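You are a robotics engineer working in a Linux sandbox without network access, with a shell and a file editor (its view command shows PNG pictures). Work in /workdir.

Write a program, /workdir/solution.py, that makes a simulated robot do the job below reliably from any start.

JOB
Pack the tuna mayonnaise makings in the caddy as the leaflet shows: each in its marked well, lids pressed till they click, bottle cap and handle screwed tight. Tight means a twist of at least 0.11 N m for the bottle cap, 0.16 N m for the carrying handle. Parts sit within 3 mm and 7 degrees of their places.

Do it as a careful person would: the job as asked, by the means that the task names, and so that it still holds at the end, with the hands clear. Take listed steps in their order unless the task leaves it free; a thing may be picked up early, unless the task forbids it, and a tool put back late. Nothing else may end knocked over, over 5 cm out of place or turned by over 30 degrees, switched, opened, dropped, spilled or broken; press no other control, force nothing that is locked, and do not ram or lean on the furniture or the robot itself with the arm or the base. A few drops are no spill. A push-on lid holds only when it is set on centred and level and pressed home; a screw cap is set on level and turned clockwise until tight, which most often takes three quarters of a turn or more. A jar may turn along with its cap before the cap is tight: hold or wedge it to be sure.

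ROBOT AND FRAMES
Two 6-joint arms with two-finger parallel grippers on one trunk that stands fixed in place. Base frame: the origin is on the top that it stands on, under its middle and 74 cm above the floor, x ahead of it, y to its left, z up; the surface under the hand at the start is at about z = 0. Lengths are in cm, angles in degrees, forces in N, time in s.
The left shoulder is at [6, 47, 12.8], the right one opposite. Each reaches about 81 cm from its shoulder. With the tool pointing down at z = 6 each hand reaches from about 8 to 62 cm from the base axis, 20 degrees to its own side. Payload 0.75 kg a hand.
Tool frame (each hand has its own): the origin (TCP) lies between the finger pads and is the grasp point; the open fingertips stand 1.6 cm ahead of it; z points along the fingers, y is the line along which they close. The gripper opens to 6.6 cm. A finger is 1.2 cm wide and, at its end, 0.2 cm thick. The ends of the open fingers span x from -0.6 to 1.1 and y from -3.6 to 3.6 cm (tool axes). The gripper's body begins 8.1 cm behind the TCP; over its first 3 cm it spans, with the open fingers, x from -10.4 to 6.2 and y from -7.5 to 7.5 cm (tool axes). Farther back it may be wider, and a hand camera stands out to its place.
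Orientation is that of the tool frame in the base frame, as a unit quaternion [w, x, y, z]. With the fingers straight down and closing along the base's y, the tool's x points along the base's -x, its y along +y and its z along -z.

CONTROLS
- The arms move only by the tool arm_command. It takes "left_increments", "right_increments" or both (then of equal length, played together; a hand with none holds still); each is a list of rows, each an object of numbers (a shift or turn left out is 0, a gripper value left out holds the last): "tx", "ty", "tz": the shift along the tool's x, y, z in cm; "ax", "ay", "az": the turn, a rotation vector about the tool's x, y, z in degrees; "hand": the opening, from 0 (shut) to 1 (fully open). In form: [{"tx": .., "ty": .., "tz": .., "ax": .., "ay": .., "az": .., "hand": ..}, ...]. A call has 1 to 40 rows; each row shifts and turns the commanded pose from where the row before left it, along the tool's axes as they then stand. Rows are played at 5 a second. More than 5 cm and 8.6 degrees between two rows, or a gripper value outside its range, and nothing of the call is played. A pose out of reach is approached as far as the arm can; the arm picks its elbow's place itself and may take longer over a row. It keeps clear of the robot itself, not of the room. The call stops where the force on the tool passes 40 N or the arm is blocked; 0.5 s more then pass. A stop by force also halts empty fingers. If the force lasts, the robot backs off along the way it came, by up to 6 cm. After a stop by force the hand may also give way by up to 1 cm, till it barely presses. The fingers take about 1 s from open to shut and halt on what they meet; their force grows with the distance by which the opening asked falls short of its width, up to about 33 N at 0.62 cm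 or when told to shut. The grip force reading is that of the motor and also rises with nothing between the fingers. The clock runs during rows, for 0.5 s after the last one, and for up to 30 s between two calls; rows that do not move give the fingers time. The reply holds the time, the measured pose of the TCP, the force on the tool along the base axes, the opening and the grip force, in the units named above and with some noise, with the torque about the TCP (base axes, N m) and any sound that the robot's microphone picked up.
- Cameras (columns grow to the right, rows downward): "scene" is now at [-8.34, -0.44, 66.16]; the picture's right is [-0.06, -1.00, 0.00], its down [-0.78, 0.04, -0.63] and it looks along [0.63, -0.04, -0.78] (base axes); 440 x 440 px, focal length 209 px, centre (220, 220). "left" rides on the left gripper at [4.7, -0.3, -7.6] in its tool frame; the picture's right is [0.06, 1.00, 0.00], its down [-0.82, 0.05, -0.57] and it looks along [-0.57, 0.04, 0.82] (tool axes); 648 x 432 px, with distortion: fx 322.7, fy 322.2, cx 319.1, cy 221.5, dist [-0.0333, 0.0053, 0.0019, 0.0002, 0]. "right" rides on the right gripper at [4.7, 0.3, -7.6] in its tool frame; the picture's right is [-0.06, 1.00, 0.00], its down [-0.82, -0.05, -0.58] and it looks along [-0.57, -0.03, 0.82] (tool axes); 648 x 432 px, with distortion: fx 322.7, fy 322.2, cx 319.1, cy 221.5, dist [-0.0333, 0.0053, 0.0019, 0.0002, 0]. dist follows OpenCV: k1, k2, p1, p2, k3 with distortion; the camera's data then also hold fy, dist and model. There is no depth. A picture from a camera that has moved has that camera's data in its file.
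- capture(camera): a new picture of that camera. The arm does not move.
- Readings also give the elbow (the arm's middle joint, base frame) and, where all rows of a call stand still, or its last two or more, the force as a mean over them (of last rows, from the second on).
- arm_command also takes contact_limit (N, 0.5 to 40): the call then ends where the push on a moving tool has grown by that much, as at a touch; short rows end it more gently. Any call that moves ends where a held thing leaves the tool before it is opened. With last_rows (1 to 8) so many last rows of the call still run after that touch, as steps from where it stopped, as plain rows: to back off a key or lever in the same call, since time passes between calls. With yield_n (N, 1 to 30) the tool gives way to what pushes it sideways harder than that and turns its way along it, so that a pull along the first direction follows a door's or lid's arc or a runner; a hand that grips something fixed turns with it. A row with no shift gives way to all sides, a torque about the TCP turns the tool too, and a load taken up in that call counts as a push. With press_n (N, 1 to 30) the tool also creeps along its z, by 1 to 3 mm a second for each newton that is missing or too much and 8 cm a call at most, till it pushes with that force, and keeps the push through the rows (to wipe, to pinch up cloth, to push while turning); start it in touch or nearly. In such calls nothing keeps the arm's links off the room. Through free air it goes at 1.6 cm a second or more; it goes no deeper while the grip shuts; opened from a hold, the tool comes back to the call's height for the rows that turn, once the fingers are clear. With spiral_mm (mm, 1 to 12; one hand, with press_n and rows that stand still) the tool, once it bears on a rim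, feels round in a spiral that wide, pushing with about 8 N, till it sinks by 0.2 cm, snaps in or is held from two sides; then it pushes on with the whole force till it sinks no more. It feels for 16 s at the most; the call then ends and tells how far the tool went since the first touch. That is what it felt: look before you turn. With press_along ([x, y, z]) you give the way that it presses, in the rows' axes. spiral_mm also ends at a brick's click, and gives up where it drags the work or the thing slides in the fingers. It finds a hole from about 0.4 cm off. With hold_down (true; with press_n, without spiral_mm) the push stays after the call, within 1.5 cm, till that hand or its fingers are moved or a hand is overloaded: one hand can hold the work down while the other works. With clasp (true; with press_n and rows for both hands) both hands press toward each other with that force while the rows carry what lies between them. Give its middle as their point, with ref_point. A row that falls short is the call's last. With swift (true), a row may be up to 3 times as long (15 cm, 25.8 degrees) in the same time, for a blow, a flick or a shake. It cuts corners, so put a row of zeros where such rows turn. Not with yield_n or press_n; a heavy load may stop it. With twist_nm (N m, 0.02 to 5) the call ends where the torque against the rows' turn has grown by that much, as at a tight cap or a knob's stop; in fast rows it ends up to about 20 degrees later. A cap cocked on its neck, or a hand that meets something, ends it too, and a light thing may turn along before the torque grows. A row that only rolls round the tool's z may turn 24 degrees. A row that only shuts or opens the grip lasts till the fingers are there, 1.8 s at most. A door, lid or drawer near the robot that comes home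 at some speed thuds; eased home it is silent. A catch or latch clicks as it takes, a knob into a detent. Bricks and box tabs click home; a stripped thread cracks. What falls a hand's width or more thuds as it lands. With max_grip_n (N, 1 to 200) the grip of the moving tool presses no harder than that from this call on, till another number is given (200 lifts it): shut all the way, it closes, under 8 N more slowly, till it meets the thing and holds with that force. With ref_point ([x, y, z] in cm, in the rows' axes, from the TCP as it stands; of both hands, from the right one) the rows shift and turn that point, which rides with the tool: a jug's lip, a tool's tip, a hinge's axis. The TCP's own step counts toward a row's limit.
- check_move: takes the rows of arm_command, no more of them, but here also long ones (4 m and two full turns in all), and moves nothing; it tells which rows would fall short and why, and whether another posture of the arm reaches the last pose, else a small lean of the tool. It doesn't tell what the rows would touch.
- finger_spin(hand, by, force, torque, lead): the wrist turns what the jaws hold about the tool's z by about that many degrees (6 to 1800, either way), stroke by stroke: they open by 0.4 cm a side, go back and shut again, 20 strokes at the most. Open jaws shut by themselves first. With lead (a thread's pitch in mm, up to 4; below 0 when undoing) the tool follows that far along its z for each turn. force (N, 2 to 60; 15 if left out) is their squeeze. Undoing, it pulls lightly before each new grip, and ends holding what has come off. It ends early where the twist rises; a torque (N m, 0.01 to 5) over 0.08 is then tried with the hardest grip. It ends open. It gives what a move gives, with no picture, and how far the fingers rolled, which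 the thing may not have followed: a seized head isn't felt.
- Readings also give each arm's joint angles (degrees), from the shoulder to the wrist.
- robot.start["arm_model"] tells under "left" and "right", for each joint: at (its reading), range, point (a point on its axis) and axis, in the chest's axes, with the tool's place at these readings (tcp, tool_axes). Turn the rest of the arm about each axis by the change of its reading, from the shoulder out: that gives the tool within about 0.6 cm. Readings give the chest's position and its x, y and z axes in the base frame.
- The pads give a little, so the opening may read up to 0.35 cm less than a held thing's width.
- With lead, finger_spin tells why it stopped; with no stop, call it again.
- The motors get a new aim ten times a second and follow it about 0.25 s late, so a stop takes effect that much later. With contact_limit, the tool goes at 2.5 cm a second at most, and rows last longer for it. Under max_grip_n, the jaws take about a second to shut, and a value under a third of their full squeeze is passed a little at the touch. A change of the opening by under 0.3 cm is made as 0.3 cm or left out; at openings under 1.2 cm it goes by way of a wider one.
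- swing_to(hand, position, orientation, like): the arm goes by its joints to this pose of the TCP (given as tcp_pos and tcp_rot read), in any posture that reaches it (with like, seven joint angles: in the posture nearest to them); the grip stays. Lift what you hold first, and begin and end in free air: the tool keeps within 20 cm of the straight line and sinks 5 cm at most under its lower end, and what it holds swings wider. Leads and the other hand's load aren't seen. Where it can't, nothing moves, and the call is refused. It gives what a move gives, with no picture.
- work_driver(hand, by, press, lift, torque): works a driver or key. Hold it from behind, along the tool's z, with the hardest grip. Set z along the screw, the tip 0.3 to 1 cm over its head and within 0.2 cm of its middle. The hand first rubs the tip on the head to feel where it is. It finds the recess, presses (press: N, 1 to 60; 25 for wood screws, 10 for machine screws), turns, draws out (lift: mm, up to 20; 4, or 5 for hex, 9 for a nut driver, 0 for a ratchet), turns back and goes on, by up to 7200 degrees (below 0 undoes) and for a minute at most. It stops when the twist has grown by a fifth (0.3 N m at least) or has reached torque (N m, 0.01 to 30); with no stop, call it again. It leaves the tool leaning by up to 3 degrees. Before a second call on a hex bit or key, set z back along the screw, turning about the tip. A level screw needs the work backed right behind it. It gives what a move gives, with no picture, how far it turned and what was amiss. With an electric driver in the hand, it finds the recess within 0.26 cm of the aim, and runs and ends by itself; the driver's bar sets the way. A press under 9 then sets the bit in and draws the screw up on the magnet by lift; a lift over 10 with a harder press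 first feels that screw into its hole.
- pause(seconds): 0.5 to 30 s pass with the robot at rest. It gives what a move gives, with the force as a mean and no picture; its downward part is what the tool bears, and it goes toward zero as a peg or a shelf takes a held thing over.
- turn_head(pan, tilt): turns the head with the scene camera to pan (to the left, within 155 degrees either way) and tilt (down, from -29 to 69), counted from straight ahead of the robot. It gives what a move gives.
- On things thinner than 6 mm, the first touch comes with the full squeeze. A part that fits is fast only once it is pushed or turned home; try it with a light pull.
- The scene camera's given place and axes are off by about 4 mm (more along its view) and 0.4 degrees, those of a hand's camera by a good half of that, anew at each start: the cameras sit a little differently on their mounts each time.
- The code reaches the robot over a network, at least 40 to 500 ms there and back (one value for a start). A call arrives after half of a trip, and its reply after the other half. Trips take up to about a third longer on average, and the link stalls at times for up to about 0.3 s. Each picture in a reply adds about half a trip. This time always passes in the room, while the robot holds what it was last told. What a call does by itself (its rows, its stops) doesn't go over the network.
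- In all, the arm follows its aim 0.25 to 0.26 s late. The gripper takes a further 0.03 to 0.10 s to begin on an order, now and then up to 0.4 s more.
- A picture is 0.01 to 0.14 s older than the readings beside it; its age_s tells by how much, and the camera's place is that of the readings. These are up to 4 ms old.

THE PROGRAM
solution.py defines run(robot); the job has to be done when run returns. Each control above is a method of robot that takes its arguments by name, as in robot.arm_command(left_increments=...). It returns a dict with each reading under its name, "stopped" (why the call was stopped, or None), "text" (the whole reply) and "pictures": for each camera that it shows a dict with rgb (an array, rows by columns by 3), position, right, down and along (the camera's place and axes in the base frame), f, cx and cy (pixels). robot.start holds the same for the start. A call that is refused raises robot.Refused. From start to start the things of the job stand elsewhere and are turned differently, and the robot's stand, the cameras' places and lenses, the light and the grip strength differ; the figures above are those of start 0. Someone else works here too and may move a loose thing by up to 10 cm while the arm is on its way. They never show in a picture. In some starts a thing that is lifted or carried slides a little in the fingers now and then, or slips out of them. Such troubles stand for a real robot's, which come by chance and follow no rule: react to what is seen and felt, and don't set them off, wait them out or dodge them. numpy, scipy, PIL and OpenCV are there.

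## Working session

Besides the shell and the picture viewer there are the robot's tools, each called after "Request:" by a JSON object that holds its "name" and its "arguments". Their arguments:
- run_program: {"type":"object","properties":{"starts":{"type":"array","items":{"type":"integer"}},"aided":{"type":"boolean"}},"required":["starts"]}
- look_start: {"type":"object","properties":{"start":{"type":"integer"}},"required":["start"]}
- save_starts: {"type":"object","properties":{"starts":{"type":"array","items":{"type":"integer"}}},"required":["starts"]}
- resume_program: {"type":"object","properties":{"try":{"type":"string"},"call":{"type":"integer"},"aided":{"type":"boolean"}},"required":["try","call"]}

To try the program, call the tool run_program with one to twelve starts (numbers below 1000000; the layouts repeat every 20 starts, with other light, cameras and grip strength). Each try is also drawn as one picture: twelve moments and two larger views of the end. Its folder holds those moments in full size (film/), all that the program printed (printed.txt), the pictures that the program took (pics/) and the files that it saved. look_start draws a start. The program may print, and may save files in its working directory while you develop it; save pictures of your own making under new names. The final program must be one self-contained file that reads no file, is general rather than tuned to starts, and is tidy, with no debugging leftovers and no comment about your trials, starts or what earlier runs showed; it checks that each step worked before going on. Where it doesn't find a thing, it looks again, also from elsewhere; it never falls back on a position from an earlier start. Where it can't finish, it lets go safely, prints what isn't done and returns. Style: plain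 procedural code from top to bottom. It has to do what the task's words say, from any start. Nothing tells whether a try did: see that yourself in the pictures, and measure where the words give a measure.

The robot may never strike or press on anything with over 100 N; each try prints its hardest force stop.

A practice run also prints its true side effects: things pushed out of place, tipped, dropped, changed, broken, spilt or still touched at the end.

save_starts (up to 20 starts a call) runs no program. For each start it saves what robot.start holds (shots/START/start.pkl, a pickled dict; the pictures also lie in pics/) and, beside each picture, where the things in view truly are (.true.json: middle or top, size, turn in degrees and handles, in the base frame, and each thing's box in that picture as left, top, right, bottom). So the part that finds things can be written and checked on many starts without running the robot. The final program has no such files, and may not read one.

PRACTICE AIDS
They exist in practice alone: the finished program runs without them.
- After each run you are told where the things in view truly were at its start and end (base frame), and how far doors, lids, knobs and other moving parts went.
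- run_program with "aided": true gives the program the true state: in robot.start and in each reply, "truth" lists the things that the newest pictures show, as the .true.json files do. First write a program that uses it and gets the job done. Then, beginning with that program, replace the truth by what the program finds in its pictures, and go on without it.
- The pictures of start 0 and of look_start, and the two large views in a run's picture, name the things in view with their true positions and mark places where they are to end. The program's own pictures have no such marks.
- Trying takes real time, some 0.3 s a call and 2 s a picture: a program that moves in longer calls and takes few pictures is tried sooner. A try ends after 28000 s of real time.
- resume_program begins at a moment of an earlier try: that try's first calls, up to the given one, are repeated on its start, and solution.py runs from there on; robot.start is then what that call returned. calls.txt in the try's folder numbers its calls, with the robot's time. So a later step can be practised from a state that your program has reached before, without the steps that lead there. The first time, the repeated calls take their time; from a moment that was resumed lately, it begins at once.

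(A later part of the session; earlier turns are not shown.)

```bash
cd /workdir && ls && cat build.sh && wc -l src/*.py dev/*.py && cat dev/drop.py
```

```text
an1.py
an10.py
an11.py
an12.py
an13.py
an14.py
an2.py
an3.py
an4.py
an5.py
an6.py
an7.py
an8.py
an9.py
build.sh
cal9.pkl
d1.py
d10.py
d11.py
d2.py
d3.py
d4.py
d5.py
d6.py
d7.py
d8.py
d9.py
dev
ed.py
ev1.pkl
ev1.py
ev10.py
ev11.py
ev12.py
ev2.py
ev3.py
ev4.py
ev5.py
ev6.py
ev7.py
ev8.py
ev9.py
f1.txt
f2.txt
fit1.pkl
fit5.pkl
fit9.pkl
kin.py
lib.py
log.txt
mont.py
moved.py
off.py
pics
plot.py
rep.py
res.pkl
runs
shapefit.py
shots
sight.pkl
slides.py
solution.py
src
start0
v
vis.py
z1.py
z2.py
z3.py
z4.py
z5.py
zoom.py
#!/bin/bash
cd /workdir
python3 - "$@" <<'PY'
import glob,sys
parts=[open(f).read().strip('\n') for f in sorted(glob.glob('src/*.py'))]
open('lib.py','w').write('\n\n\n'.join(parts)+'\n')
parts+=[open(f).read().strip('\n') for f in sys.argv[1:]]
open('solution.py','w').write('\n\n\n'.join(parts)+'\n')
PY
python3 -c "import solution"
   108 src/10_head.py
    96 src/20_geometry.py
   119 src/30_motion.py
    71 src/40_pictures.py
   135 src/45_world.py
   127 src/50_edges.py
   106 src/52_parts.py
    93 src/55_travel.py
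    93 src/60_calibrate.py
   167 src/65_seek.py
    75 src/67_tumbled.py
    95 src/70_plan.py
   110 src/72_look.py
   210 src/75_handle.py
   204 src/80_fitting.py
    84 src/90_run.py
    35 dev/aid.py
    21 dev/drop.py
    34 dev/exp.py
    23 dev/flip.py
    76 dev/log.py
    14 dev/peck.py
     4 dev/restore.py
    40 dev/servo1.py
    41 dev/servo2.py
    41 dev/servo3.py
    21 dev/t1.py
    26 dev/t2.py
    61 dev/t3.py
    46 dev/t4.py
    26 dev/t5.py
    27 dev/t6.py
    39 dev/t7.py
    31 dev/t8.py
     9 dev/t9.py
    18 dev/trace.py
  2526 total
# stress test: lets parts fall on the way to their seats
DROP = {'done': set(), 'rng': None, 'now': False}
_bring, _travel = bring, travel
def bring(hand, goal, mouth):
    if DROP['rng'] is None: DROP['rng'] = np.random.default_rng(int(abs(ARMS['left']['offsets'][0]) * 1e6))
    name = ARMS[hand]['held']
    chance = {'pot': 0.25, 'lid': 0.35}.get(THINGS[name]['kind'], 0.5)
    DROP['now'] = name not in DROP['done'] and DROP['rng'].random() < chance
    DROP['done'].add(name)
    return _bring(hand, goal, mouth)
def travel(hand, goal, required=True):
    if not (DROP['now'] and ARMS[hand]['held']): return _travel(hand, goal, required)
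    DROP['now'] = False
    poses = route(hand, goal, 2.2)
    if poses is None: return _travel(hand, goal, required)
    near = [k for k, p in enumerate(poses) if (np.abs(apply(inv(STATE['caddy']), p[:3, 3])[:2]) < CADDY_HALF + 3).all()]
    places = [k for k in near if k == 0 or np.linalg.norm(poses[k][:2, 3] - poses[k - 1][:2, 3]) > 0.3] + near[-1:]
    follow(hand, poses[:int(DROP['rng'].choice(places)) + 1])
    log('DROP', ARMS[hand]['held'], pose_of(ARMS[hand]['held'])[:3, 3])
    set_opening(hand, FULL_OPENING)
    raise Setback('test drop')
```

```bash
cd /workdir && cat src/10_head.py src/20_geometry.py src/30_motion.py
```

```text
"""Packs the tuna mayonnaise caddy in the order of its leaflet.

The hands first calibrate themselves on the caddy's wells. Every part is then found in the hand
cameras' pictures, measured again in the grip, set in its place and checked there.
Lengths are in cm and angles in degrees. A pose is a 4 x 4 matrix; a part's frame has its origin
in the middle of its foot and its z along its axis.
"""
import cv2
import numpy as np
from scipy import ndimage
from scipy.optimize import least_squares
from scipy.spatial.transform import Rotation

# The robot.
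SIDE = {'left': -1.0, 'right': 1.0}
UPPER_ARM = np.array([6.0, 0.0, 30.0])
FOREARM = 30.0
WRIST_TO_TCP = 20.0
JOINT_LOW = np.array([-120.0, -85.0, 20.0, -100.0, -100.0, -166.0])
JOINT_HIGH = np.array([120.0, 66.0, 160.0, 100.0, 121.0, 166.0])
ELBOW_OUT = 6.5
HAND_OUT = 58.0
DEAD_BAND = np.array([0.17, 0.45, 0.27, 0.15, 0.08, 0.2])
FULL_OPENING = 6.6
PAD_X = 0.25
TIP_Z = 1.65
PINCH = np.array([PAD_X, 0.0, 1.2])
# Cuts through a finger: z, x from, x to, and y from, y to, counted from the gripping face.
FINGER = np.array([[TIP_Z, -0.3, 0.85, 0.0, 0.2], [0.0, -0.9, 1.3, 0.1, 0.95],
                   [-3.0, -2.0, 1.95, 0.3, 2.2], [-4.2, -2.4, 2.7, 0.4, 3.5],
                   [-6.5, -2.7, 2.8, 0.5, 3.6]])
# Boxes round the gripper's body: its rail, the camera, the bracket and the wrist (x from, x to,
# half width, z from, z to).
BODY = [(-3.4, 3.4, 7.5, -11.5, -7.8), (3.4, 6.2, 1.4, -10.0, -6.6), (-10.4, -3.4, 2.8, -14.0, -7.8),
        (-4.0, 4.0, 3.8, -24.0, -11.5)]

# The caddy, in a frame in the middle of its top, and the board that it stands on.
CADDY_TOP = 4.2
CADDY_HALF = np.array([9.75, 13.0])
WELLS = {'mayonnaise': (5.95, 0.0), 'olive': (5.95, 8.5), 'cucumber': (-4.25, -8.5),
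         'tuna': (-4.25, 0.0), 'tomato': (-4.25, 8.5)}
WELL_RING = 3.15
WELL_DEPTH = 1.8
BOTTLE_WELL = (5.95, -8.5)
BOTTLE_WELL_HALF = 2.5
STUD = (0.85, -4.25)
STUD_HEIGHT = 1.4
BOARD_TOP = 1.2
BOARD_MIDDLE = (4.25, 0.0)
BOARD_HALF = np.array([15.0, 40.0])
PEG = (15.45, -7.0)
PEG_TOP = 2.8
STAGE = [(-17.0, y) for y in (3, -4, -11, 10, 17)]  # places on the table in front of the board
LEAFLET_FOOT = 21.0
LEAFLET_LEAN = 35.0
LEAFLET = (3.0, 21.5, 0.0, 0.0, 33.0)

# The parts as stacks of solids: half widths in x and y, corner radius, bottom and top.
SHAPES = {'pot': [(2.37, 2.37, 2.37, 0.16, 4.73)],
          'lid': [(2.8, 2.8, 2.8, 0.0, 1.13)],
          'cap': [(1.48, 1.48, 1.48, 0.15, 1.61)],
          'bottle': [(2.07, 2.07, 0.44, 0.35, 6.06), (1.5, 1.5, 1.5, 6.06, 7.0), (0.95, 0.95, 0.95, 7.0, 8.52)],
          'handle': [(0.85, 0.85, 0.85, 0.14, 1.7), (0.83, 0.83, 0.83, 1.7, 9.8),
                     (1.2, 1.2, 1.2, 9.8, 10.7), (1.56, 1.56, 1.56, 10.7, 12.86)]}
GRIP_HEIGHT = {'pot': 3.5, 'lid': 0.7, 'cap': 0.95, 'bottle': 4.6, 'handle': 11.6}
SIDE_GRIP_HEIGHTS = {'pot': (1.2,), 'lid': (0.6,), 'cap': (0.8,), 'bottle': (2.2, 1.4), 'handle': (7.0, 8.3, 5.5, 4.0)}
# How far a grip may lean from a part's axis to carry or pass it on, and besides that to set it aside.
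LEANS = {'upright': (0, 10, 20, 28, 35), 'lying': (90, 75, 105, 62, 120), 'upturned': (137, 143)}
STAGING_LEANS = {'upright': (44, -15, -30), 'lying': (-90, -75, -105, -60, -120), 'upturned': (180, 165, -170, -160, -152, -145)}
HEIGHT = {'pot': 4.8, 'lid': 1.2, 'cap': 1.7, 'bottle': 8.5, 'handle': 13.0}
LYING = {'pot': (2.4, 90.0), 'cap': (1.5, 90.0), 'bottle': (2.1, 90.0), 'handle': (1.27, 86.0)}  # middle's height and tilt
HOLLOWS = {'pot': (1.9, True), 'cap': (1.2, False)}  # the open end's radius, and whether that is the top
SQUEEZE = {'pot': 14, 'lid': 30, 'cap': 30, 'bottle': 30, 'handle': 30}  # newtons
POT_MOUTH = 2.18
LID_WINDOW = 1.9
LID_MOUTH = 2.48
LID_SEAT = 4.1
# For what is screwed on: its foot's height when set on and when tight, its pitch, and the twist to reach.
THREADS = {'cap': (7.8, 7.2, 0.3, 0.14), 'handle': (0.7, 0.2, 0.125, 0.19)}
SHOULDER = 1.78
LEMON = (3.48, 1.24, 0.93)  # its height on the bottle, half width and half height

# Colours as log(red / green) and log(blue / green).
WOOD = np.array([0.2, -0.33])
WELL_TINTS = {'olive': (0.55, 0.8), 'mayonnaise': (-0.8, 0.65), 'tomato': (1.1, 0.0),
              'tuna': (0.18, -1.2), 'cucumber': (-0.85, -0.65)}
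TINTS = {'olive': (0.5, 0.7), 'mayonnaise': (-0.45, 0.6), 'tomato': (1.15, -0.15), 'tuna': (0.23, -1.6),
         'cucumber': (-0.55, -0.7), 'cap': (-0.55, -0.48), 'bottle': (0.1, -1.1), 'handle': (0.33, -0.27)}
# What gives a part away from afar: the mark's height, a blur, two radii between which the colour
# steps, and the least size of that step.
MARKS = {'pot': (2.4, 1.6, 0.0, 5.5, 0.08), 'cap': (1.0, 0.5, 0.0, 2.8, 0.2), 'bottle': (3.5, 0.3, 0.0, 2.0, 0.15),
         'lid': (1.2, 0.2, 2.35, 1.1, 0.15), 'handle': (1.6, 0.4, 0.5, 2.6, 0.2)}
LOOKALIKES = [('lid', 'bottle'), ('cucumber', 'cap')]
LUMP = {'pot': 1.5, 'lid': 1.5, 'cap': 0.9, 'bottle': 1.6, 'handle': 1.0}  # the blur that makes a part one lump

# Where the left hand looks for parts, the right one likewise on its side: place, yaw and lean.
SURVEY = [((-16, 14), 0, 5), ((-2, 28), 0, 5), ((10, 28), 0, 5), ((22, 28), 0, 5), ((16, 9), -75, 10), ((17, -1), -55, 22)]
SECOND_LOOKS = [((0, 3), -50, 12), ((14, 18), -20, 5), ((3, 19), -70, 5), ((15, 36), -60, 5), ((-6, 38), 40, 5),
                ((26, 33), 30, 10), ((15, 4), 0, 15), ((-16, 2), -60, 5), ((-16, 28), 0, 5), ((8, 46), 30, 10)]
CONVINCING = 0.55

STATE = {}
ARMS = {}
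THINGS = {}


class Setback(Exception):
    """A step did not work out; the caller may look again and retry."""
# ---------------------------------------------------------------- poses and kinematics

def shift(x=0.0, y=0.0, z=0.0):
    pose = np.eye(4)
    pose[:3, 3] = x, y, z
    return pose


def turn(axis, angle):
    i, j = {'x': (1, 2), 'y': (2, 0), 'z': (0, 1)}[axis]
    pose = np.eye(4)
    pose[i, i] = pose[j, j] = np.cos(np.radians(angle))
    pose[j, i] = np.sin(np.radians(angle))
    pose[i, j] = -pose[j, i]
    return pose


def motion(step):
    """The pose made of a shift and a rotation vector."""
    pose = shift(*step[:3])
    pose[:3, :3] = cv2.Rodrigues(np.radians(np.asarray(step[3:], float)))[0]
    return pose


def step_of(pose):
    return np.r_[pose[:3, 3], Rotation.from_matrix(pose[:3, :3]).as_rotvec(degrees=True)]


def inv(pose):
    return np.linalg.inv(pose)


def apply(pose, points):
    return np.asarray(points, float) @ pose[:3, :3].T + pose[:3, 3]


def unit(vectors):
    return vectors / np.maximum(np.linalg.norm(vectors, axis=-1, keepdims=True), 1e-9)


def wrap(angle, period=360.0):
    return (angle + period / 2) % period - period / 2


def heading(vector):
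    return np.degrees(np.arctan2(vector[1], vector[0]))


def tilt(pose):
    return np.degrees(np.arccos(np.clip(pose[2, 2], -1, 1)))


def alike(first, second):
    """Whether two poses lie within 2.5 cm and 30 degrees of each other."""
    return np.linalg.norm(first[:3, 3] - second[:3, 3]) < 2.5 and np.trace(first[:3, :3].T @ second[:3, :3]) > 2.73


def pointing_down(yaw, lean=0.0):
    """Tool axes with the camera facing along yaw and the fingers leaning that way."""
    return turn('z', yaw) @ turn('y', 180 - lean)


def forward(hand, q):
    side = SIDE[hand]
    return (shift(*ARMS[hand]['shoulder']) @ turn('z', side * q[0]) @ turn('y', q[1])
            @ shift(*UPPER_ARM) @ turn('y', q[2]) @ shift(z=FOREARM) @ turn('z', side * q[3])
            @ turn('y', q[4]) @ turn('z', side * q[5]) @ shift(z=WRIST_TO_TCP))


def inverse(hand, pose):
    """Joint angles for a tool pose, elbow up and forearm unflipped; a straight arm if too far."""
    wrist = pose[:3, 3] - WRIST_TO_TCP * pose[:3, 2] - ARMS[hand]['shoulder']
    upper, span = np.linalg.norm(UPPER_ARM), np.linalg.norm(wrist)
    crook = heading(UPPER_ARM[::-2])
    slope = heading((wrist[2], np.hypot(wrist[0], wrist[1])))
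    near, far = np.degrees(np.arccos(np.clip(
        [(upper ** 2 + span ** 2 - FOREARM ** 2) / (2 * upper * span),
         (FOREARM ** 2 + span ** 2 - upper ** 2) / (2 * FOREARM * span)], -1, 1)))
    rest = (turn('z', heading(wrist)) @ turn('y', slope + far)).T[:3, :3] @ pose[:3, :3]
    roll, pitch, spin = heading(rest[:2, 2]), tilt(rest), heading((-rest[2, 0], rest[2, 1]))
    if abs(roll) > 90:
        roll, pitch, spin = wrap(roll + 180), -pitch, wrap(spin + 180)
    side = SIDE[hand]
    return np.array([side * heading(wrist), slope - near - crook, near + far + crook,
                     side * roll, pitch, side * spin])


def elbow_room(hand, q):
    """How much farther the elbow may swing out to its side."""
    return ELBOW_OUT + SIDE[hand] * (turn('z', SIDE[hand] * q[0]) @ turn('y', q[1]) @ shift(*UPPER_ARM))[1, 3]


def joint_room(hand, pose):
    """Degrees by which the tightest joint stays inside its range, the elbow kept from swinging out."""
    q = inverse(hand, pose) - ARMS[hand]['offsets']
    return min((q - JOINT_LOW).min(), (JOINT_HIGH - q).min(), 2 * elbow_room(hand, q))
# ---------------------------------------------------------------- moving the arms

def call(control, **arguments):
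    """Uses a control of the robot and keeps its readings."""
    try:
        reply = getattr(STATE['robot'], control)(**arguments)
    except STATE['robot'].Refused as refusal:
        raise Setback(f'{control} was refused: {refusal}')
    if 'left_tcp_pos' in reply:
        STATE['reading'] = reply
    STATE['sounds'] += [line for line in reply['text'].split('\n') if line.startswith('heard')]
    return reply


def other(hand):
    return 'left' if hand == 'right' else 'right'


def read_pose(hand):
    """The tool's pose as the motors report it."""
    w, x, y, z = STATE['reading'][hand + '_tcp_rot']
    pose = shift(*STATE['reading'][hand + '_tcp_pos'])
    pose[:3, :3] = Rotation.from_quat([x, y, z, w]).as_matrix()
    return pose


def read_joints(hand):
    return np.delete(np.array(STATE['reading'][hand + '_joint angles'], float), 2)


def corrected(hand, q, pose, offsets):
    """Where something on the hand truly is that the motors report at this pose."""
    return forward(hand, q + offsets) @ inv(forward(hand, q)) @ pose


def tool_pose(hand):
    return corrected(hand, read_joints(hand), read_pose(hand), ARMS[hand]['offsets'])


def opening(hand):
    return STATE['reading'][hand + '_gripper_width']


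def line(hand, start, end, stride=3.0):
    """Poses along a straight way; the tool spins the way round that its wrist allows."""
    change = SIDE[hand] * (inverse(hand, end) - inverse(hand, start))
    spin = change[0] - change[5]
    rest = step_of(inv(turn('z', spin) @ start) @ end)[3:]
    if np.linalg.norm(step_of(inv(start) @ end)[3:]) < np.linalg.norm(rest) and abs(spin) < 90:
        spin, rest = 0.0, step_of(inv(start) @ end)[3:]
    way = end[:3, 3] - start[:3, 3]
    count = int(max(np.linalg.norm(way) / stride, (abs(spin) + np.linalg.norm(rest)) / 6.6)) + 1
    poses = []
    for part in np.arange(1, count + 1) / count:
        pose = turn('z', spin * part) @ start @ motion(np.r_[0, 0, 0, rest * part])
        pose[:3, 3] = start[:3, 3] + way * part
        poses.append(pose)
    return poses


def follow(hand, poses):
    """Moves the tool through true poses. Each joint is led by its friction's dead band."""
    arm = ARMS[hand]
    poses = [pose for start, end in zip([tool_pose(hand)] + poses, poses) for pose in line(hand, start, end, 3.5)]
    for first in range(0, len(poses), 40):
        q = inverse(hand, tool_pose(hand)) - arm['offsets']
        lead, rows = arm['lead'], []
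        aim = forward(hand, q + lead)
        for pose in poses[first:first + 40]:
            goal = inverse(hand, pose) - arm['offsets']
            share = np.minimum(np.abs(goal - q) / 0.15, 1.0) ** 2
            lead = lead + share * (np.sign(goal - q) * DEAD_BAND - lead)
            q, last, aim = goal, aim, forward(hand, goal + lead)
            rows.append(dict(zip(('tx', 'ty', 'tz', 'ax', 'ay', 'az'), step_of(inv(last) @ aim).tolist())))
        reply = call('arm_command', **{hand + '_increments': rows})
        reached = inverse(hand, tool_pose(hand)) - arm['offsets']
        arm['lead'] = np.clip(q + lead - reached, -DEAD_BAND, DEAD_BAND) * (not reply['stopped'])
        if reply['stopped']:
            raise Setback(f'the {hand} hand was {reply["stopped"]}')


def move(hand, pose, stride=3.0):
    follow(hand, line(hand, tool_pose(hand), pose, stride))


def settle(hand, pose, within=0.1, point=(PAD_X, 0.0, 1.0), tries=12):
    """Nudges the tool until the given point on it is where it should be; its height matters least."""
    for attempt in range(tries):
        now = tool_pose(hand)
        miss = apply(now, point) - apply(pose, point)
        slack = np.clip(miss[2], -within, 2 * within)
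        left = max(np.hypot(miss[0], miss[1]), 0.6 * abs(miss[2] - slack),
                   0.06 * np.linalg.norm(step_of(inv(now) @ pose)[3:]))
        if left <= within * (1 + 0.08 * attempt):
            return
        move(hand, shift(z=slack) @ pose)


def set_opening(hand, width):
    """Opens or shuts the empty fingers and waits for them."""
    call('arm_command', **{hand + '_increments': [{'hand': float(np.clip(width / FULL_OPENING, 0, 1))}] * 3})


def squeeze(hand, force):
    call('arm_command', **{hand + '_increments': [{'hand': 0.0}] * 6}, max_grip_n=force)


def press(hand, force, rows=8, **options):
    """Pushes straight down with this force."""
    down = (-tool_pose(hand)[2, :3]).tolist()
    call('arm_command', **{hand + '_increments': [{}] * rows}, press_n=force, press_along=down, **options)


def roll(hand, angle, step, pitch=0.0, **options):
    """Turns the wrist, clockwise from above, and follows a thread; tells how far, and if it was stopped."""
    count, before = int(abs(angle) / step) + 1, read_joints(hand)[5]
    row = {'az': angle / count, 'tz': pitch * angle / 360 / count}
    reply = call('arm_command', **{hand + '_increments': [row] * count}, **options)
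    return SIDE[hand] * (read_joints(hand)[5] - before), bool(reply['stopped'])
```

```bash
cd /workdir && cat src/40_pictures.py src/45_world.py src/50_edges.py
```

```text
# ---------------------------------------------------------------- pictures

def make_view(picture, hand=None):
    """A picture with what the searches need: colour features, a mask and the camera's pose."""
    reported = shift(*picture['position'])
    axes = np.array([picture['right'], picture['down'], picture['along']], float).T
    reported[:3, :3] = Rotation.from_matrix(axes).as_matrix()
    image = cv2.GaussianBlur(picture['rgb'].astype(np.float32), (0, 0), 0.6)
    logs = np.log(image + 8)
    view = {'hand': hand, 'image': image, 'reported': reported, 'camera': reported,
            'colour': np.dstack([logs.mean(2), logs[..., 0] - logs[..., 1], logs[..., 2] - logs[..., 1]]),
            'focal': np.array([picture['f'], picture.get('fy', picture['f'])], float),
            'centre': np.array([picture['cx'], picture['cy']], float) - 0.5,
            'lens': np.array(picture.get('dist', np.zeros(5)), float),
            'free': np.ones(image.shape[:2], np.float32)}
    if hand:
        view.update(joints=read_joints(hand), on_tool=inv(read_pose(hand)) @ reported, opening=opening(hand))
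        place_camera(view)
    return view


def place_camera(view):
    """Puts the view's camera where the calibration says, and masks the fingers."""
    arm = ARMS[view['hand']]
    view['camera'] = corrected(view['hand'], view['joints'], view['reported'], arm['offsets']) @ motion(arm['mount'])
    view['tool'] = view['camera'] @ inv(view['on_tool'] @ motion(arm['mount']))
    hidden = np.zeros(view['free'].shape, np.uint8)
    for side in (-1, 1):
        cuts = [[(x, side * (view['opening'] / 2 + y), z) for x in (x0, x1) for y in (y0, y1)]
                for z, x0, x1, y0, y1 in FINGER]
        for near, far in zip(cuts, cuts[1:]):
            corners = project(view, apply(view['tool'], near + far))
            cv2.fillConvexPoly(hidden, cv2.convexHull(np.round(corners).astype(np.int32)), 1)
    view['free'] = 1 - cv2.dilate(hidden, np.ones((7, 7), np.uint8)).astype(np.float32)


def photograph(camera):
    picture = call('capture', camera=camera)['pictures'][camera]
    return make_view(picture, camera if camera in SIDE else None)


def project(view, points):
    """Pixels of points in the base frame."""
    local = (np.asarray(points, float) - view['camera'][:3, 3]) @ view['camera'][:3, :3]
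    depth = np.maximum(local[..., 2], 0.2)
    x, y = local[..., 0] / depth, local[..., 1] / depth
    k1, k2, p1, p2, k3 = view['lens']
    r2 = np.minimum(x * x + y * y, 3.0)
    gain = 1 + r2 * (k1 + r2 * (k2 + r2 * k3))
    bent = np.stack([x * gain + 2 * p1 * x * y + p2 * (r2 + 2 * x * x),
                     y * gain + p1 * (r2 + 2 * y * y) + 2 * p2 * x * y], -1)
    return np.clip(bent * view['focal'] + view['centre'], -5000, 5000)


def on_level(view, pixels, z):
    """The points at height z that these pixels show."""
    matrix = np.diag(np.r_[view['focal'], 1.0])
    matrix[:2, 2] = view['centre']
    flat = cv2.undistortPoints(np.asarray(pixels, float).reshape(-1, 1, 2), matrix, view['lens']).reshape(-1, 2)
    rays = np.c_[flat, np.ones(len(flat))] @ view['camera'][:3, :3].T
    eye = view['camera'][:3, 3]
    return eye + rays * ((z - eye[2]) / np.minimum(rays[:, 2], -1e-3))[:, None]


def sample(layer, pixels):
    """Values of a picture layer at pixels of any shape; zero outside the picture."""
    flat = np.asarray(pixels, np.float32).reshape(-1, 2)
    padded = np.zeros(((len(flat) // 1000 + 1) * 1000, 2), np.float32)
    padded[:len(flat)] = flat
    values = cv2.remap(layer, padded.reshape(-1, 1000, 2), None, cv2.INTER_LINEAR)
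    return values.reshape(len(padded), -1)[:len(flat)].reshape(np.shape(pixels)[:-1] + layer.shape[2:])
# ---------------------------------------------------------------- what stands where

def hand_solids(hand, tool, width):
    body = [(hand, tool @ shift((x0 + x1) / 2), ((x1 - x0) / 2, half, 0, z0, z1)) for x0, x1, half, z0, z1 in BODY]
    return body + [(hand, tool @ shift(PAD_X, side * (width / 2 + half)), (wide, half, 0, z0, z1)) for side in (-1, 1)
                   for wide, half, z0, z1 in ((1.0, 0.45, -0.5, TIP_Z), (2.3, 1.3, -7.8, -0.5))]


def as_world(listed):
    """The names, frames and sizes of a list of solids."""
    names, frames, sizes = zip(*listed)
    return np.array(names), inv(np.array(frames)).astype(np.float32), np.array(sizes, np.float32)


def solids(without=(), moved=(None, None)):
    """All known solids but the named ones, with one part moved."""
    caddy, table = STATE['caddy'], STATE['table']
    listed = [('table', table, (200, 200, 0, -10, 0)),
              ('board', table @ shift(*BOARD_MIDDLE), (*BOARD_HALF, 0, -1, BOARD_TOP)),
              ('caddy', caddy, (*CADDY_HALF, 0.3, -CADDY_TOP, 0)),
              ('stud', caddy @ shift(*STUD), (0.6, 0.6, 0.6, -1, STUD_HEIGHT)),
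              ('peg', table @ shift(*PEG), (0.35, 0.35, 0.35, 0, PEG_TOP)),
              ('leaflet', table @ shift(LEAFLET_FOOT) @ turn('y', LEAFLET_LEAN) @ shift(3), LEAFLET),
              ('mast', np.eye(4), (3.0, 3.0, 3.0, 0, 70)), ('mast', np.eye(4), (6.0, 6.0, 6.0, 0, 2))]
    for name, thing in THINGS.items():
        pose = moved[1] if name == moved[0] else pose_of(name)
        listed += [(name, pose, solid) for solid in SHAPES[thing['kind']] if pose is not None]
    for hand in SIDE:
        listed += [('wall', shift(y=SIDE[hand] * (HAND_OUT + 20)), (200, 20, 0, 0, 200))]
        listed += hand_solids(hand, tool_pose(hand), opening(hand))
    return as_world([solid for solid in listed if solid[0] not in without])


def holder(name):
    return next((hand for hand, arm in ARMS.items() if arm['held'] == name), None)


def pose_of(name):
    """Where a part is; None if that is not known."""
    hand, thing = holder(name), THINGS[name]
    if hand:
        return tool_pose(hand) @ ARMS[hand]['grip']
    return STATE['caddy'] @ thing['pose'] if thing['packed'] else thing['pose']


def set_pose(name, pose, packed=False):
    """Notes where a part rests; what is packed goes along with the caddy."""
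    THINGS[name].update(pose=inv(STATE['caddy']) @ pose if packed else pose, packed=packed)


def middle_of(kind, pose):
    return apply(pose, (0, 0, HEIGHT[kind] / 2))


def lying_pose(kind, place, direction):
    """The pose of a part that lies on its side at this place."""
    height, slope = LYING[kind]
    return shift(*place) @ shift(z=height) @ turn('z', direction) @ turn('y', slope) @ shift(z=-HEIGHT[kind] / 2)


def upturned(kind):
    """The pose of a part that stands on its head at the origin."""
    return shift(z=HEIGHT[kind]) @ turn('x', 180)


def stances(pose):
    """The ways up into which a hand from above can turn a part from this pose, the nearest first."""
    turns = {stance: abs(tilt(pose) - slope) for stance, slope in (('upright', 7), ('lying', 95), ('upturned', 170))}
    return sorted((stance for stance in turns if turns[stance] < 72), key=turns.get)


def distances(points, world):
    """How far each point is outside each solid: an array of solids by points."""
    _, frames, sizes = world
    x, y, z = (frames[:, :3, :3] @ np.asarray(points, np.float32).T + frames[:, :3, 3:]).transpose(1, 0, 2)
    half_x, half_y, corner, low, high = sizes.T[:, :, None]

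    def joined(a, b):
        return np.hypot(np.maximum(a, 0), np.maximum(b, 0)) + np.minimum(np.maximum(a, b), 0)

    return joined(joined(np.abs(x) - half_x + corner, np.abs(y) - half_y + corner) - corner,
                  np.maximum(low - z, z - high))


def in_sight_of(view, points, moved=(None, None)):
    """Which of these points no solid hides from the view's camera."""
    rays = view['camera'][:3, 3] - points
    steps = np.r_[0.3, 0.6, np.arange(1.0, 14.0, 0.7)]
    along = points[:, None] + unit(rays)[:, None] * steps[:, None]
    world = solids(('table', 'board', 'leaflet', 'wall', 'mast', 'left', 'right'), moved)
    depth = distances(along.reshape(-1, 3), world).min(0).reshape(len(points), len(steps))
    central = -unit(rays) @ view['camera'][:3, 2] > 0.55
    return central & (depth > np.interp(steps, (0.3, 2.0, 4.0), (-0.1, -0.05, 0.15))).all(1)


def perimeter(solid, spacing):
    """Points round a solid's cross-section, and their outward normals."""
    half_x, half_y, corner = solid[:3]
    points, normals = [], []
    for quarter, signs in enumerate(np.array([[1, 1], [-1, 1], [-1, -1], [1, -1]])):
        middle = signs * (half_x - corner, half_y - corner)
        count = max(3, int(corner * np.pi / 2 / spacing))
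        angles = (quarter + (np.arange(count) + 0.5) / count) * np.pi / 2
        normals += list(np.c_[np.cos(angles), np.sin(angles)])
        points += list(middle + corner * np.array(normals[-count:]))
        ahead = np.round([-np.sin(quarter * np.pi / 2), np.cos(quarter * np.pi / 2)])
        onward = np.array([-ahead[1], ahead[0]])
        for length in np.arange(spacing / 2, -2 * middle @ onward, spacing):
            points.append(middle + corner * ahead + length * onward)
            normals.append(ahead)
    return np.pad(points, ((0, 0), (0, 1))), np.pad(normals, ((0, 0), (0, 1)))


def skin(kind):
    """Points on a part's surface."""
    return np.vstack([perimeter(solid, 1.2)[0] + (0, 0, z) for solid in SHAPES[kind]
                      for z in np.linspace(solid[3], solid[4], 2 + int((solid[4] - solid[3]) / 1.6))])


def hand_points(width):
    """Points on the gripper at this opening."""
    points = []
    for z in (TIP_Z, 1.1, 0.5, 0.0, -0.8, -1.6, -2.4, -3.3, -4.2, -5.4, -6.5):
        x0, x1, y0, y1 = (np.interp(-z, -FINGER[:, 0], column) for column in FINGER[:, 1:].T)
        points += [(x, side * (width / 2 + y), z) for side in (-1, 1) for y in (y0, y1)
                   for x in np.linspace(x0, x1, 3)]
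    for x0, x1, half, z0, z1 in BODY:
        xs, ys, zs = (np.linspace(a, b, 2 + int((b - a) / 2.3)) for a, b in ((x0, x1), (-half, half), (z0, z1)))
        points += [(x, y, z) for x in xs for y in ys for z in zs if x in (x0, x1) or abs(y) == half or z == z1]
    return np.array(points)


def room(points, world):
    """The least distance from these points to any solid."""
    return float(distances(points.reshape(-1, 3), world).min())
# ---------------------------------------------------------------- fitting outlines to pictures
# An outline is an array with a row for each edge point: its place, the edge's direction, the
# direction to the edge's outer side, and the weights of brightness and the two colour features
# that make the inner side score higher than the outer (all zero: any change of colour will do).

ANY = (0.0, 0.0, 0.0)
BRIGHT = (1.5, 0.0, 0.0)


def edge_rows(points, along, outward, contrast):
    return np.hstack([np.broadcast_to(np.asarray(part, float), np.shape(points))
                      for part in (points, along, outward, contrast)])


def circle(radius, z, contrast, middle=(0.0, 0.0), count=48):
    angles = np.linspace(0, 2 * np.pi, count, endpoint=False)
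    radial = np.c_[np.cos(angles), np.sin(angles), np.zeros(count)]
    return edge_rows(np.r_[middle, z] + radius * radial, np.cross([0, 0, 1], radial), radial, contrast)


def segment(start, end, outward, contrast, spacing=0.35):
    start, end = np.asarray(start, float), np.asarray(end, float)
    count = max(2, int(np.linalg.norm(end - start) / spacing))
    points = start + ((np.arange(count) + 0.5) / count)[:, None] * (end - start)
    return edge_rows(points, unit(end - start), outward, contrast)


def rectangle(half, z, contrast, middle=(0.0, 0.0), spacing=0.35):
    sides = []
    for outward in np.array([[1, 0, 0], [0, 1, 0], [-1, 0, 0], [0, -1, 0]]):
        mid = np.r_[middle, z] + outward * np.r_[half, 0]
        run_on = 0.88 * np.cross([0, 0, 1], outward) * np.r_[half, 0]
        sides.append(segment(mid - run_on, mid + run_on, outward, contrast, spacing))
    return np.vstack(sides)


def tint_contrast(tint, ground=0.0):
    difference = np.asarray(tint) - ground
    return np.r_[0.0, difference / (difference @ difference)]


def edge_pixels(view, pose, outline):
    """Pixels of the outline's points, and the unit normals to their outer side."""
    pixels = project(view, apply(pose, outline[:, :3]))
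    along = project(view, apply(pose, outline[:, :3] + 0.01 * outline[:, 3:6])) - pixels
    outward = project(view, apply(pose, outline[:, :3] + 0.01 * outline[:, 6:9])) - pixels
    normals = unit(np.c_[along[:, 1], -along[:, 0]])
    return pixels, normals * np.where((normals * outward).sum(1) < 0, -1, 1)[:, None]


def step_strength(steps, contrast):
    """How well changes of the colour features, inner less outer, answer to the expected ones."""
    unsigned = np.linalg.norm(steps * [1.5, 2.5, 2.5], axis=-1)
    return np.where(np.abs(contrast).sum(-1) > 0, (steps * contrast).sum(-1), unsigned)


def trace(view, pose, outline, reach):
    """Seeks each point's edge across the outline: its pixel and normal, if found and if in sight."""
    pixels, normals = edge_pixels(view, pose, outline)
    across = np.arange(-reach - 3, reach + 3.01, 0.5)
    track = pixels[:, None] + across[:, None] * normals[:, None]
    free = ndimage.binary_erosion(sample(view['free'], track) > 0.99, np.ones((1, 9)))
    slope = -2 * ndimage.gaussian_filter1d(sample(view['colour'], track), 2, axis=1, order=1, mode='nearest')
    strength = step_strength(slope, outline[:, None, 9:]) * free
    best = (np.minimum(strength, 0.3) * (1 - 0.6 * (across / (reach + 3)) ** 2) + 0.05 * strength).argmax(1)
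    rows = np.arange(len(outline))
    change = np.linalg.norm(ndimage.gaussian_filter1d(sample(view['image'], track), 1.5, axis=1, order=1,
                                                      mode='nearest'), axis=2)
    near = np.clip(best[:, None] + np.arange(-3, 4), 1, len(across) - 2)
    peak = near[rows, change[rows[:, None], near].argmax(1)]
    before, top, after = (change[rows, peak + k] for k in (-1, 0, 1))
    sharp = (top >= before) & (top >= after)
    refined = across[peak] + 0.25 * np.clip((before - after) / np.minimum(before - 2 * top + after, -1e-6), -2, 2)
    place = np.where(sharp, refined, across[best])
    found = strength[rows, best] > np.where(sharp, 0.035, np.where(outline[:, 10:].any(1), 0.15, np.inf))
    return pixels + place[:, None] * normals, normals, found, free[:, len(across) // 2]


def fit(views, pose, outline_for, spread, reaches=(8, 4, 3), about=None):
    """Moves a pose until its outline lies on the pictures' edges.

    spread tells how far the pose may be off along and about its own axes, or those of the frame
    about. The result holds the pose, the count of visible points, how many and what share of them
    agree, and the covariance of the move."""
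    about = pose if about is None else about
    inside = inv(about) @ pose
    spread = np.maximum(np.asarray(spread, float), 1e-3)
    step, agree, visible, covariance = np.zeros(6), 0, 0, np.diag(spread ** 2)
    for reach in reaches:
        marks, visible, now = [], 0, about @ motion(step) @ inside
        for view in views:
            outline = outline_for(view, now)
            if len(outline):
                pixels, normals, found, in_sight = trace(view, now, outline, reach)
                found &= in_sight
                marks.append((view, outline[found, :3], pixels[found], normals[found]))
                visible += in_sight.sum()

        def misses(trial):
            moved = about @ motion(trial) @ inside
            return np.concatenate([np.zeros(0)] + [((project(seen, apply(moved, points)) - at) * across).sum(1)
                                                   for seen, points, at, across in marks])

        for _ in range(5):
            miss = misses(step)
            slopes = np.array([misses(step + nudge) - miss for nudge in 1e-3 * np.eye(6)]).T / 1e-3
            weights = 1 / (1 + (miss / (0.22 * reach)) ** 2) ** 1.5 / 2.0
            covariance = inv(slopes.T @ (slopes * weights[:, None]) + np.diag(spread ** -2.0))
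            step = step - covariance @ (slopes.T @ (weights * miss) + step / spread ** 2)
        agree = int((np.abs(misses(step)) < 1.2).sum())
    return {'pose': about @ motion(step) @ inside, 'agree': agree, 'visible': visible,
            'share': agree / max(visible, 1), 'covariance': covariance}


def scan(view, pose, outline, shifts, gap=3.0):
    """Scores the outline at the pose moved by each of these shifts in the base frame."""
    _, normals = edge_pixels(view, pose, outline)
    pixels = project(view, apply(pose, outline[:, :3]) + shifts[:, None])
    inner, outer = pixels - gap * normals, pixels + gap * normals
    free = (sample(view['free'], inner) > 0.99) & (sample(view['free'], outer) > 0.99)
    strength = step_strength(sample(view['colour'], inner) - sample(view['colour'], outer), outline[:, 9:])
    return (np.clip(strength, -0.7, 0.7) * free).mean(1) / 0.7


def level_shifts(reach, spacing):
    steps = np.arange(-reach, reach + 1e-6, spacing)
    return np.array([(x, y, 0.0) for x in steps for y in steps])
```

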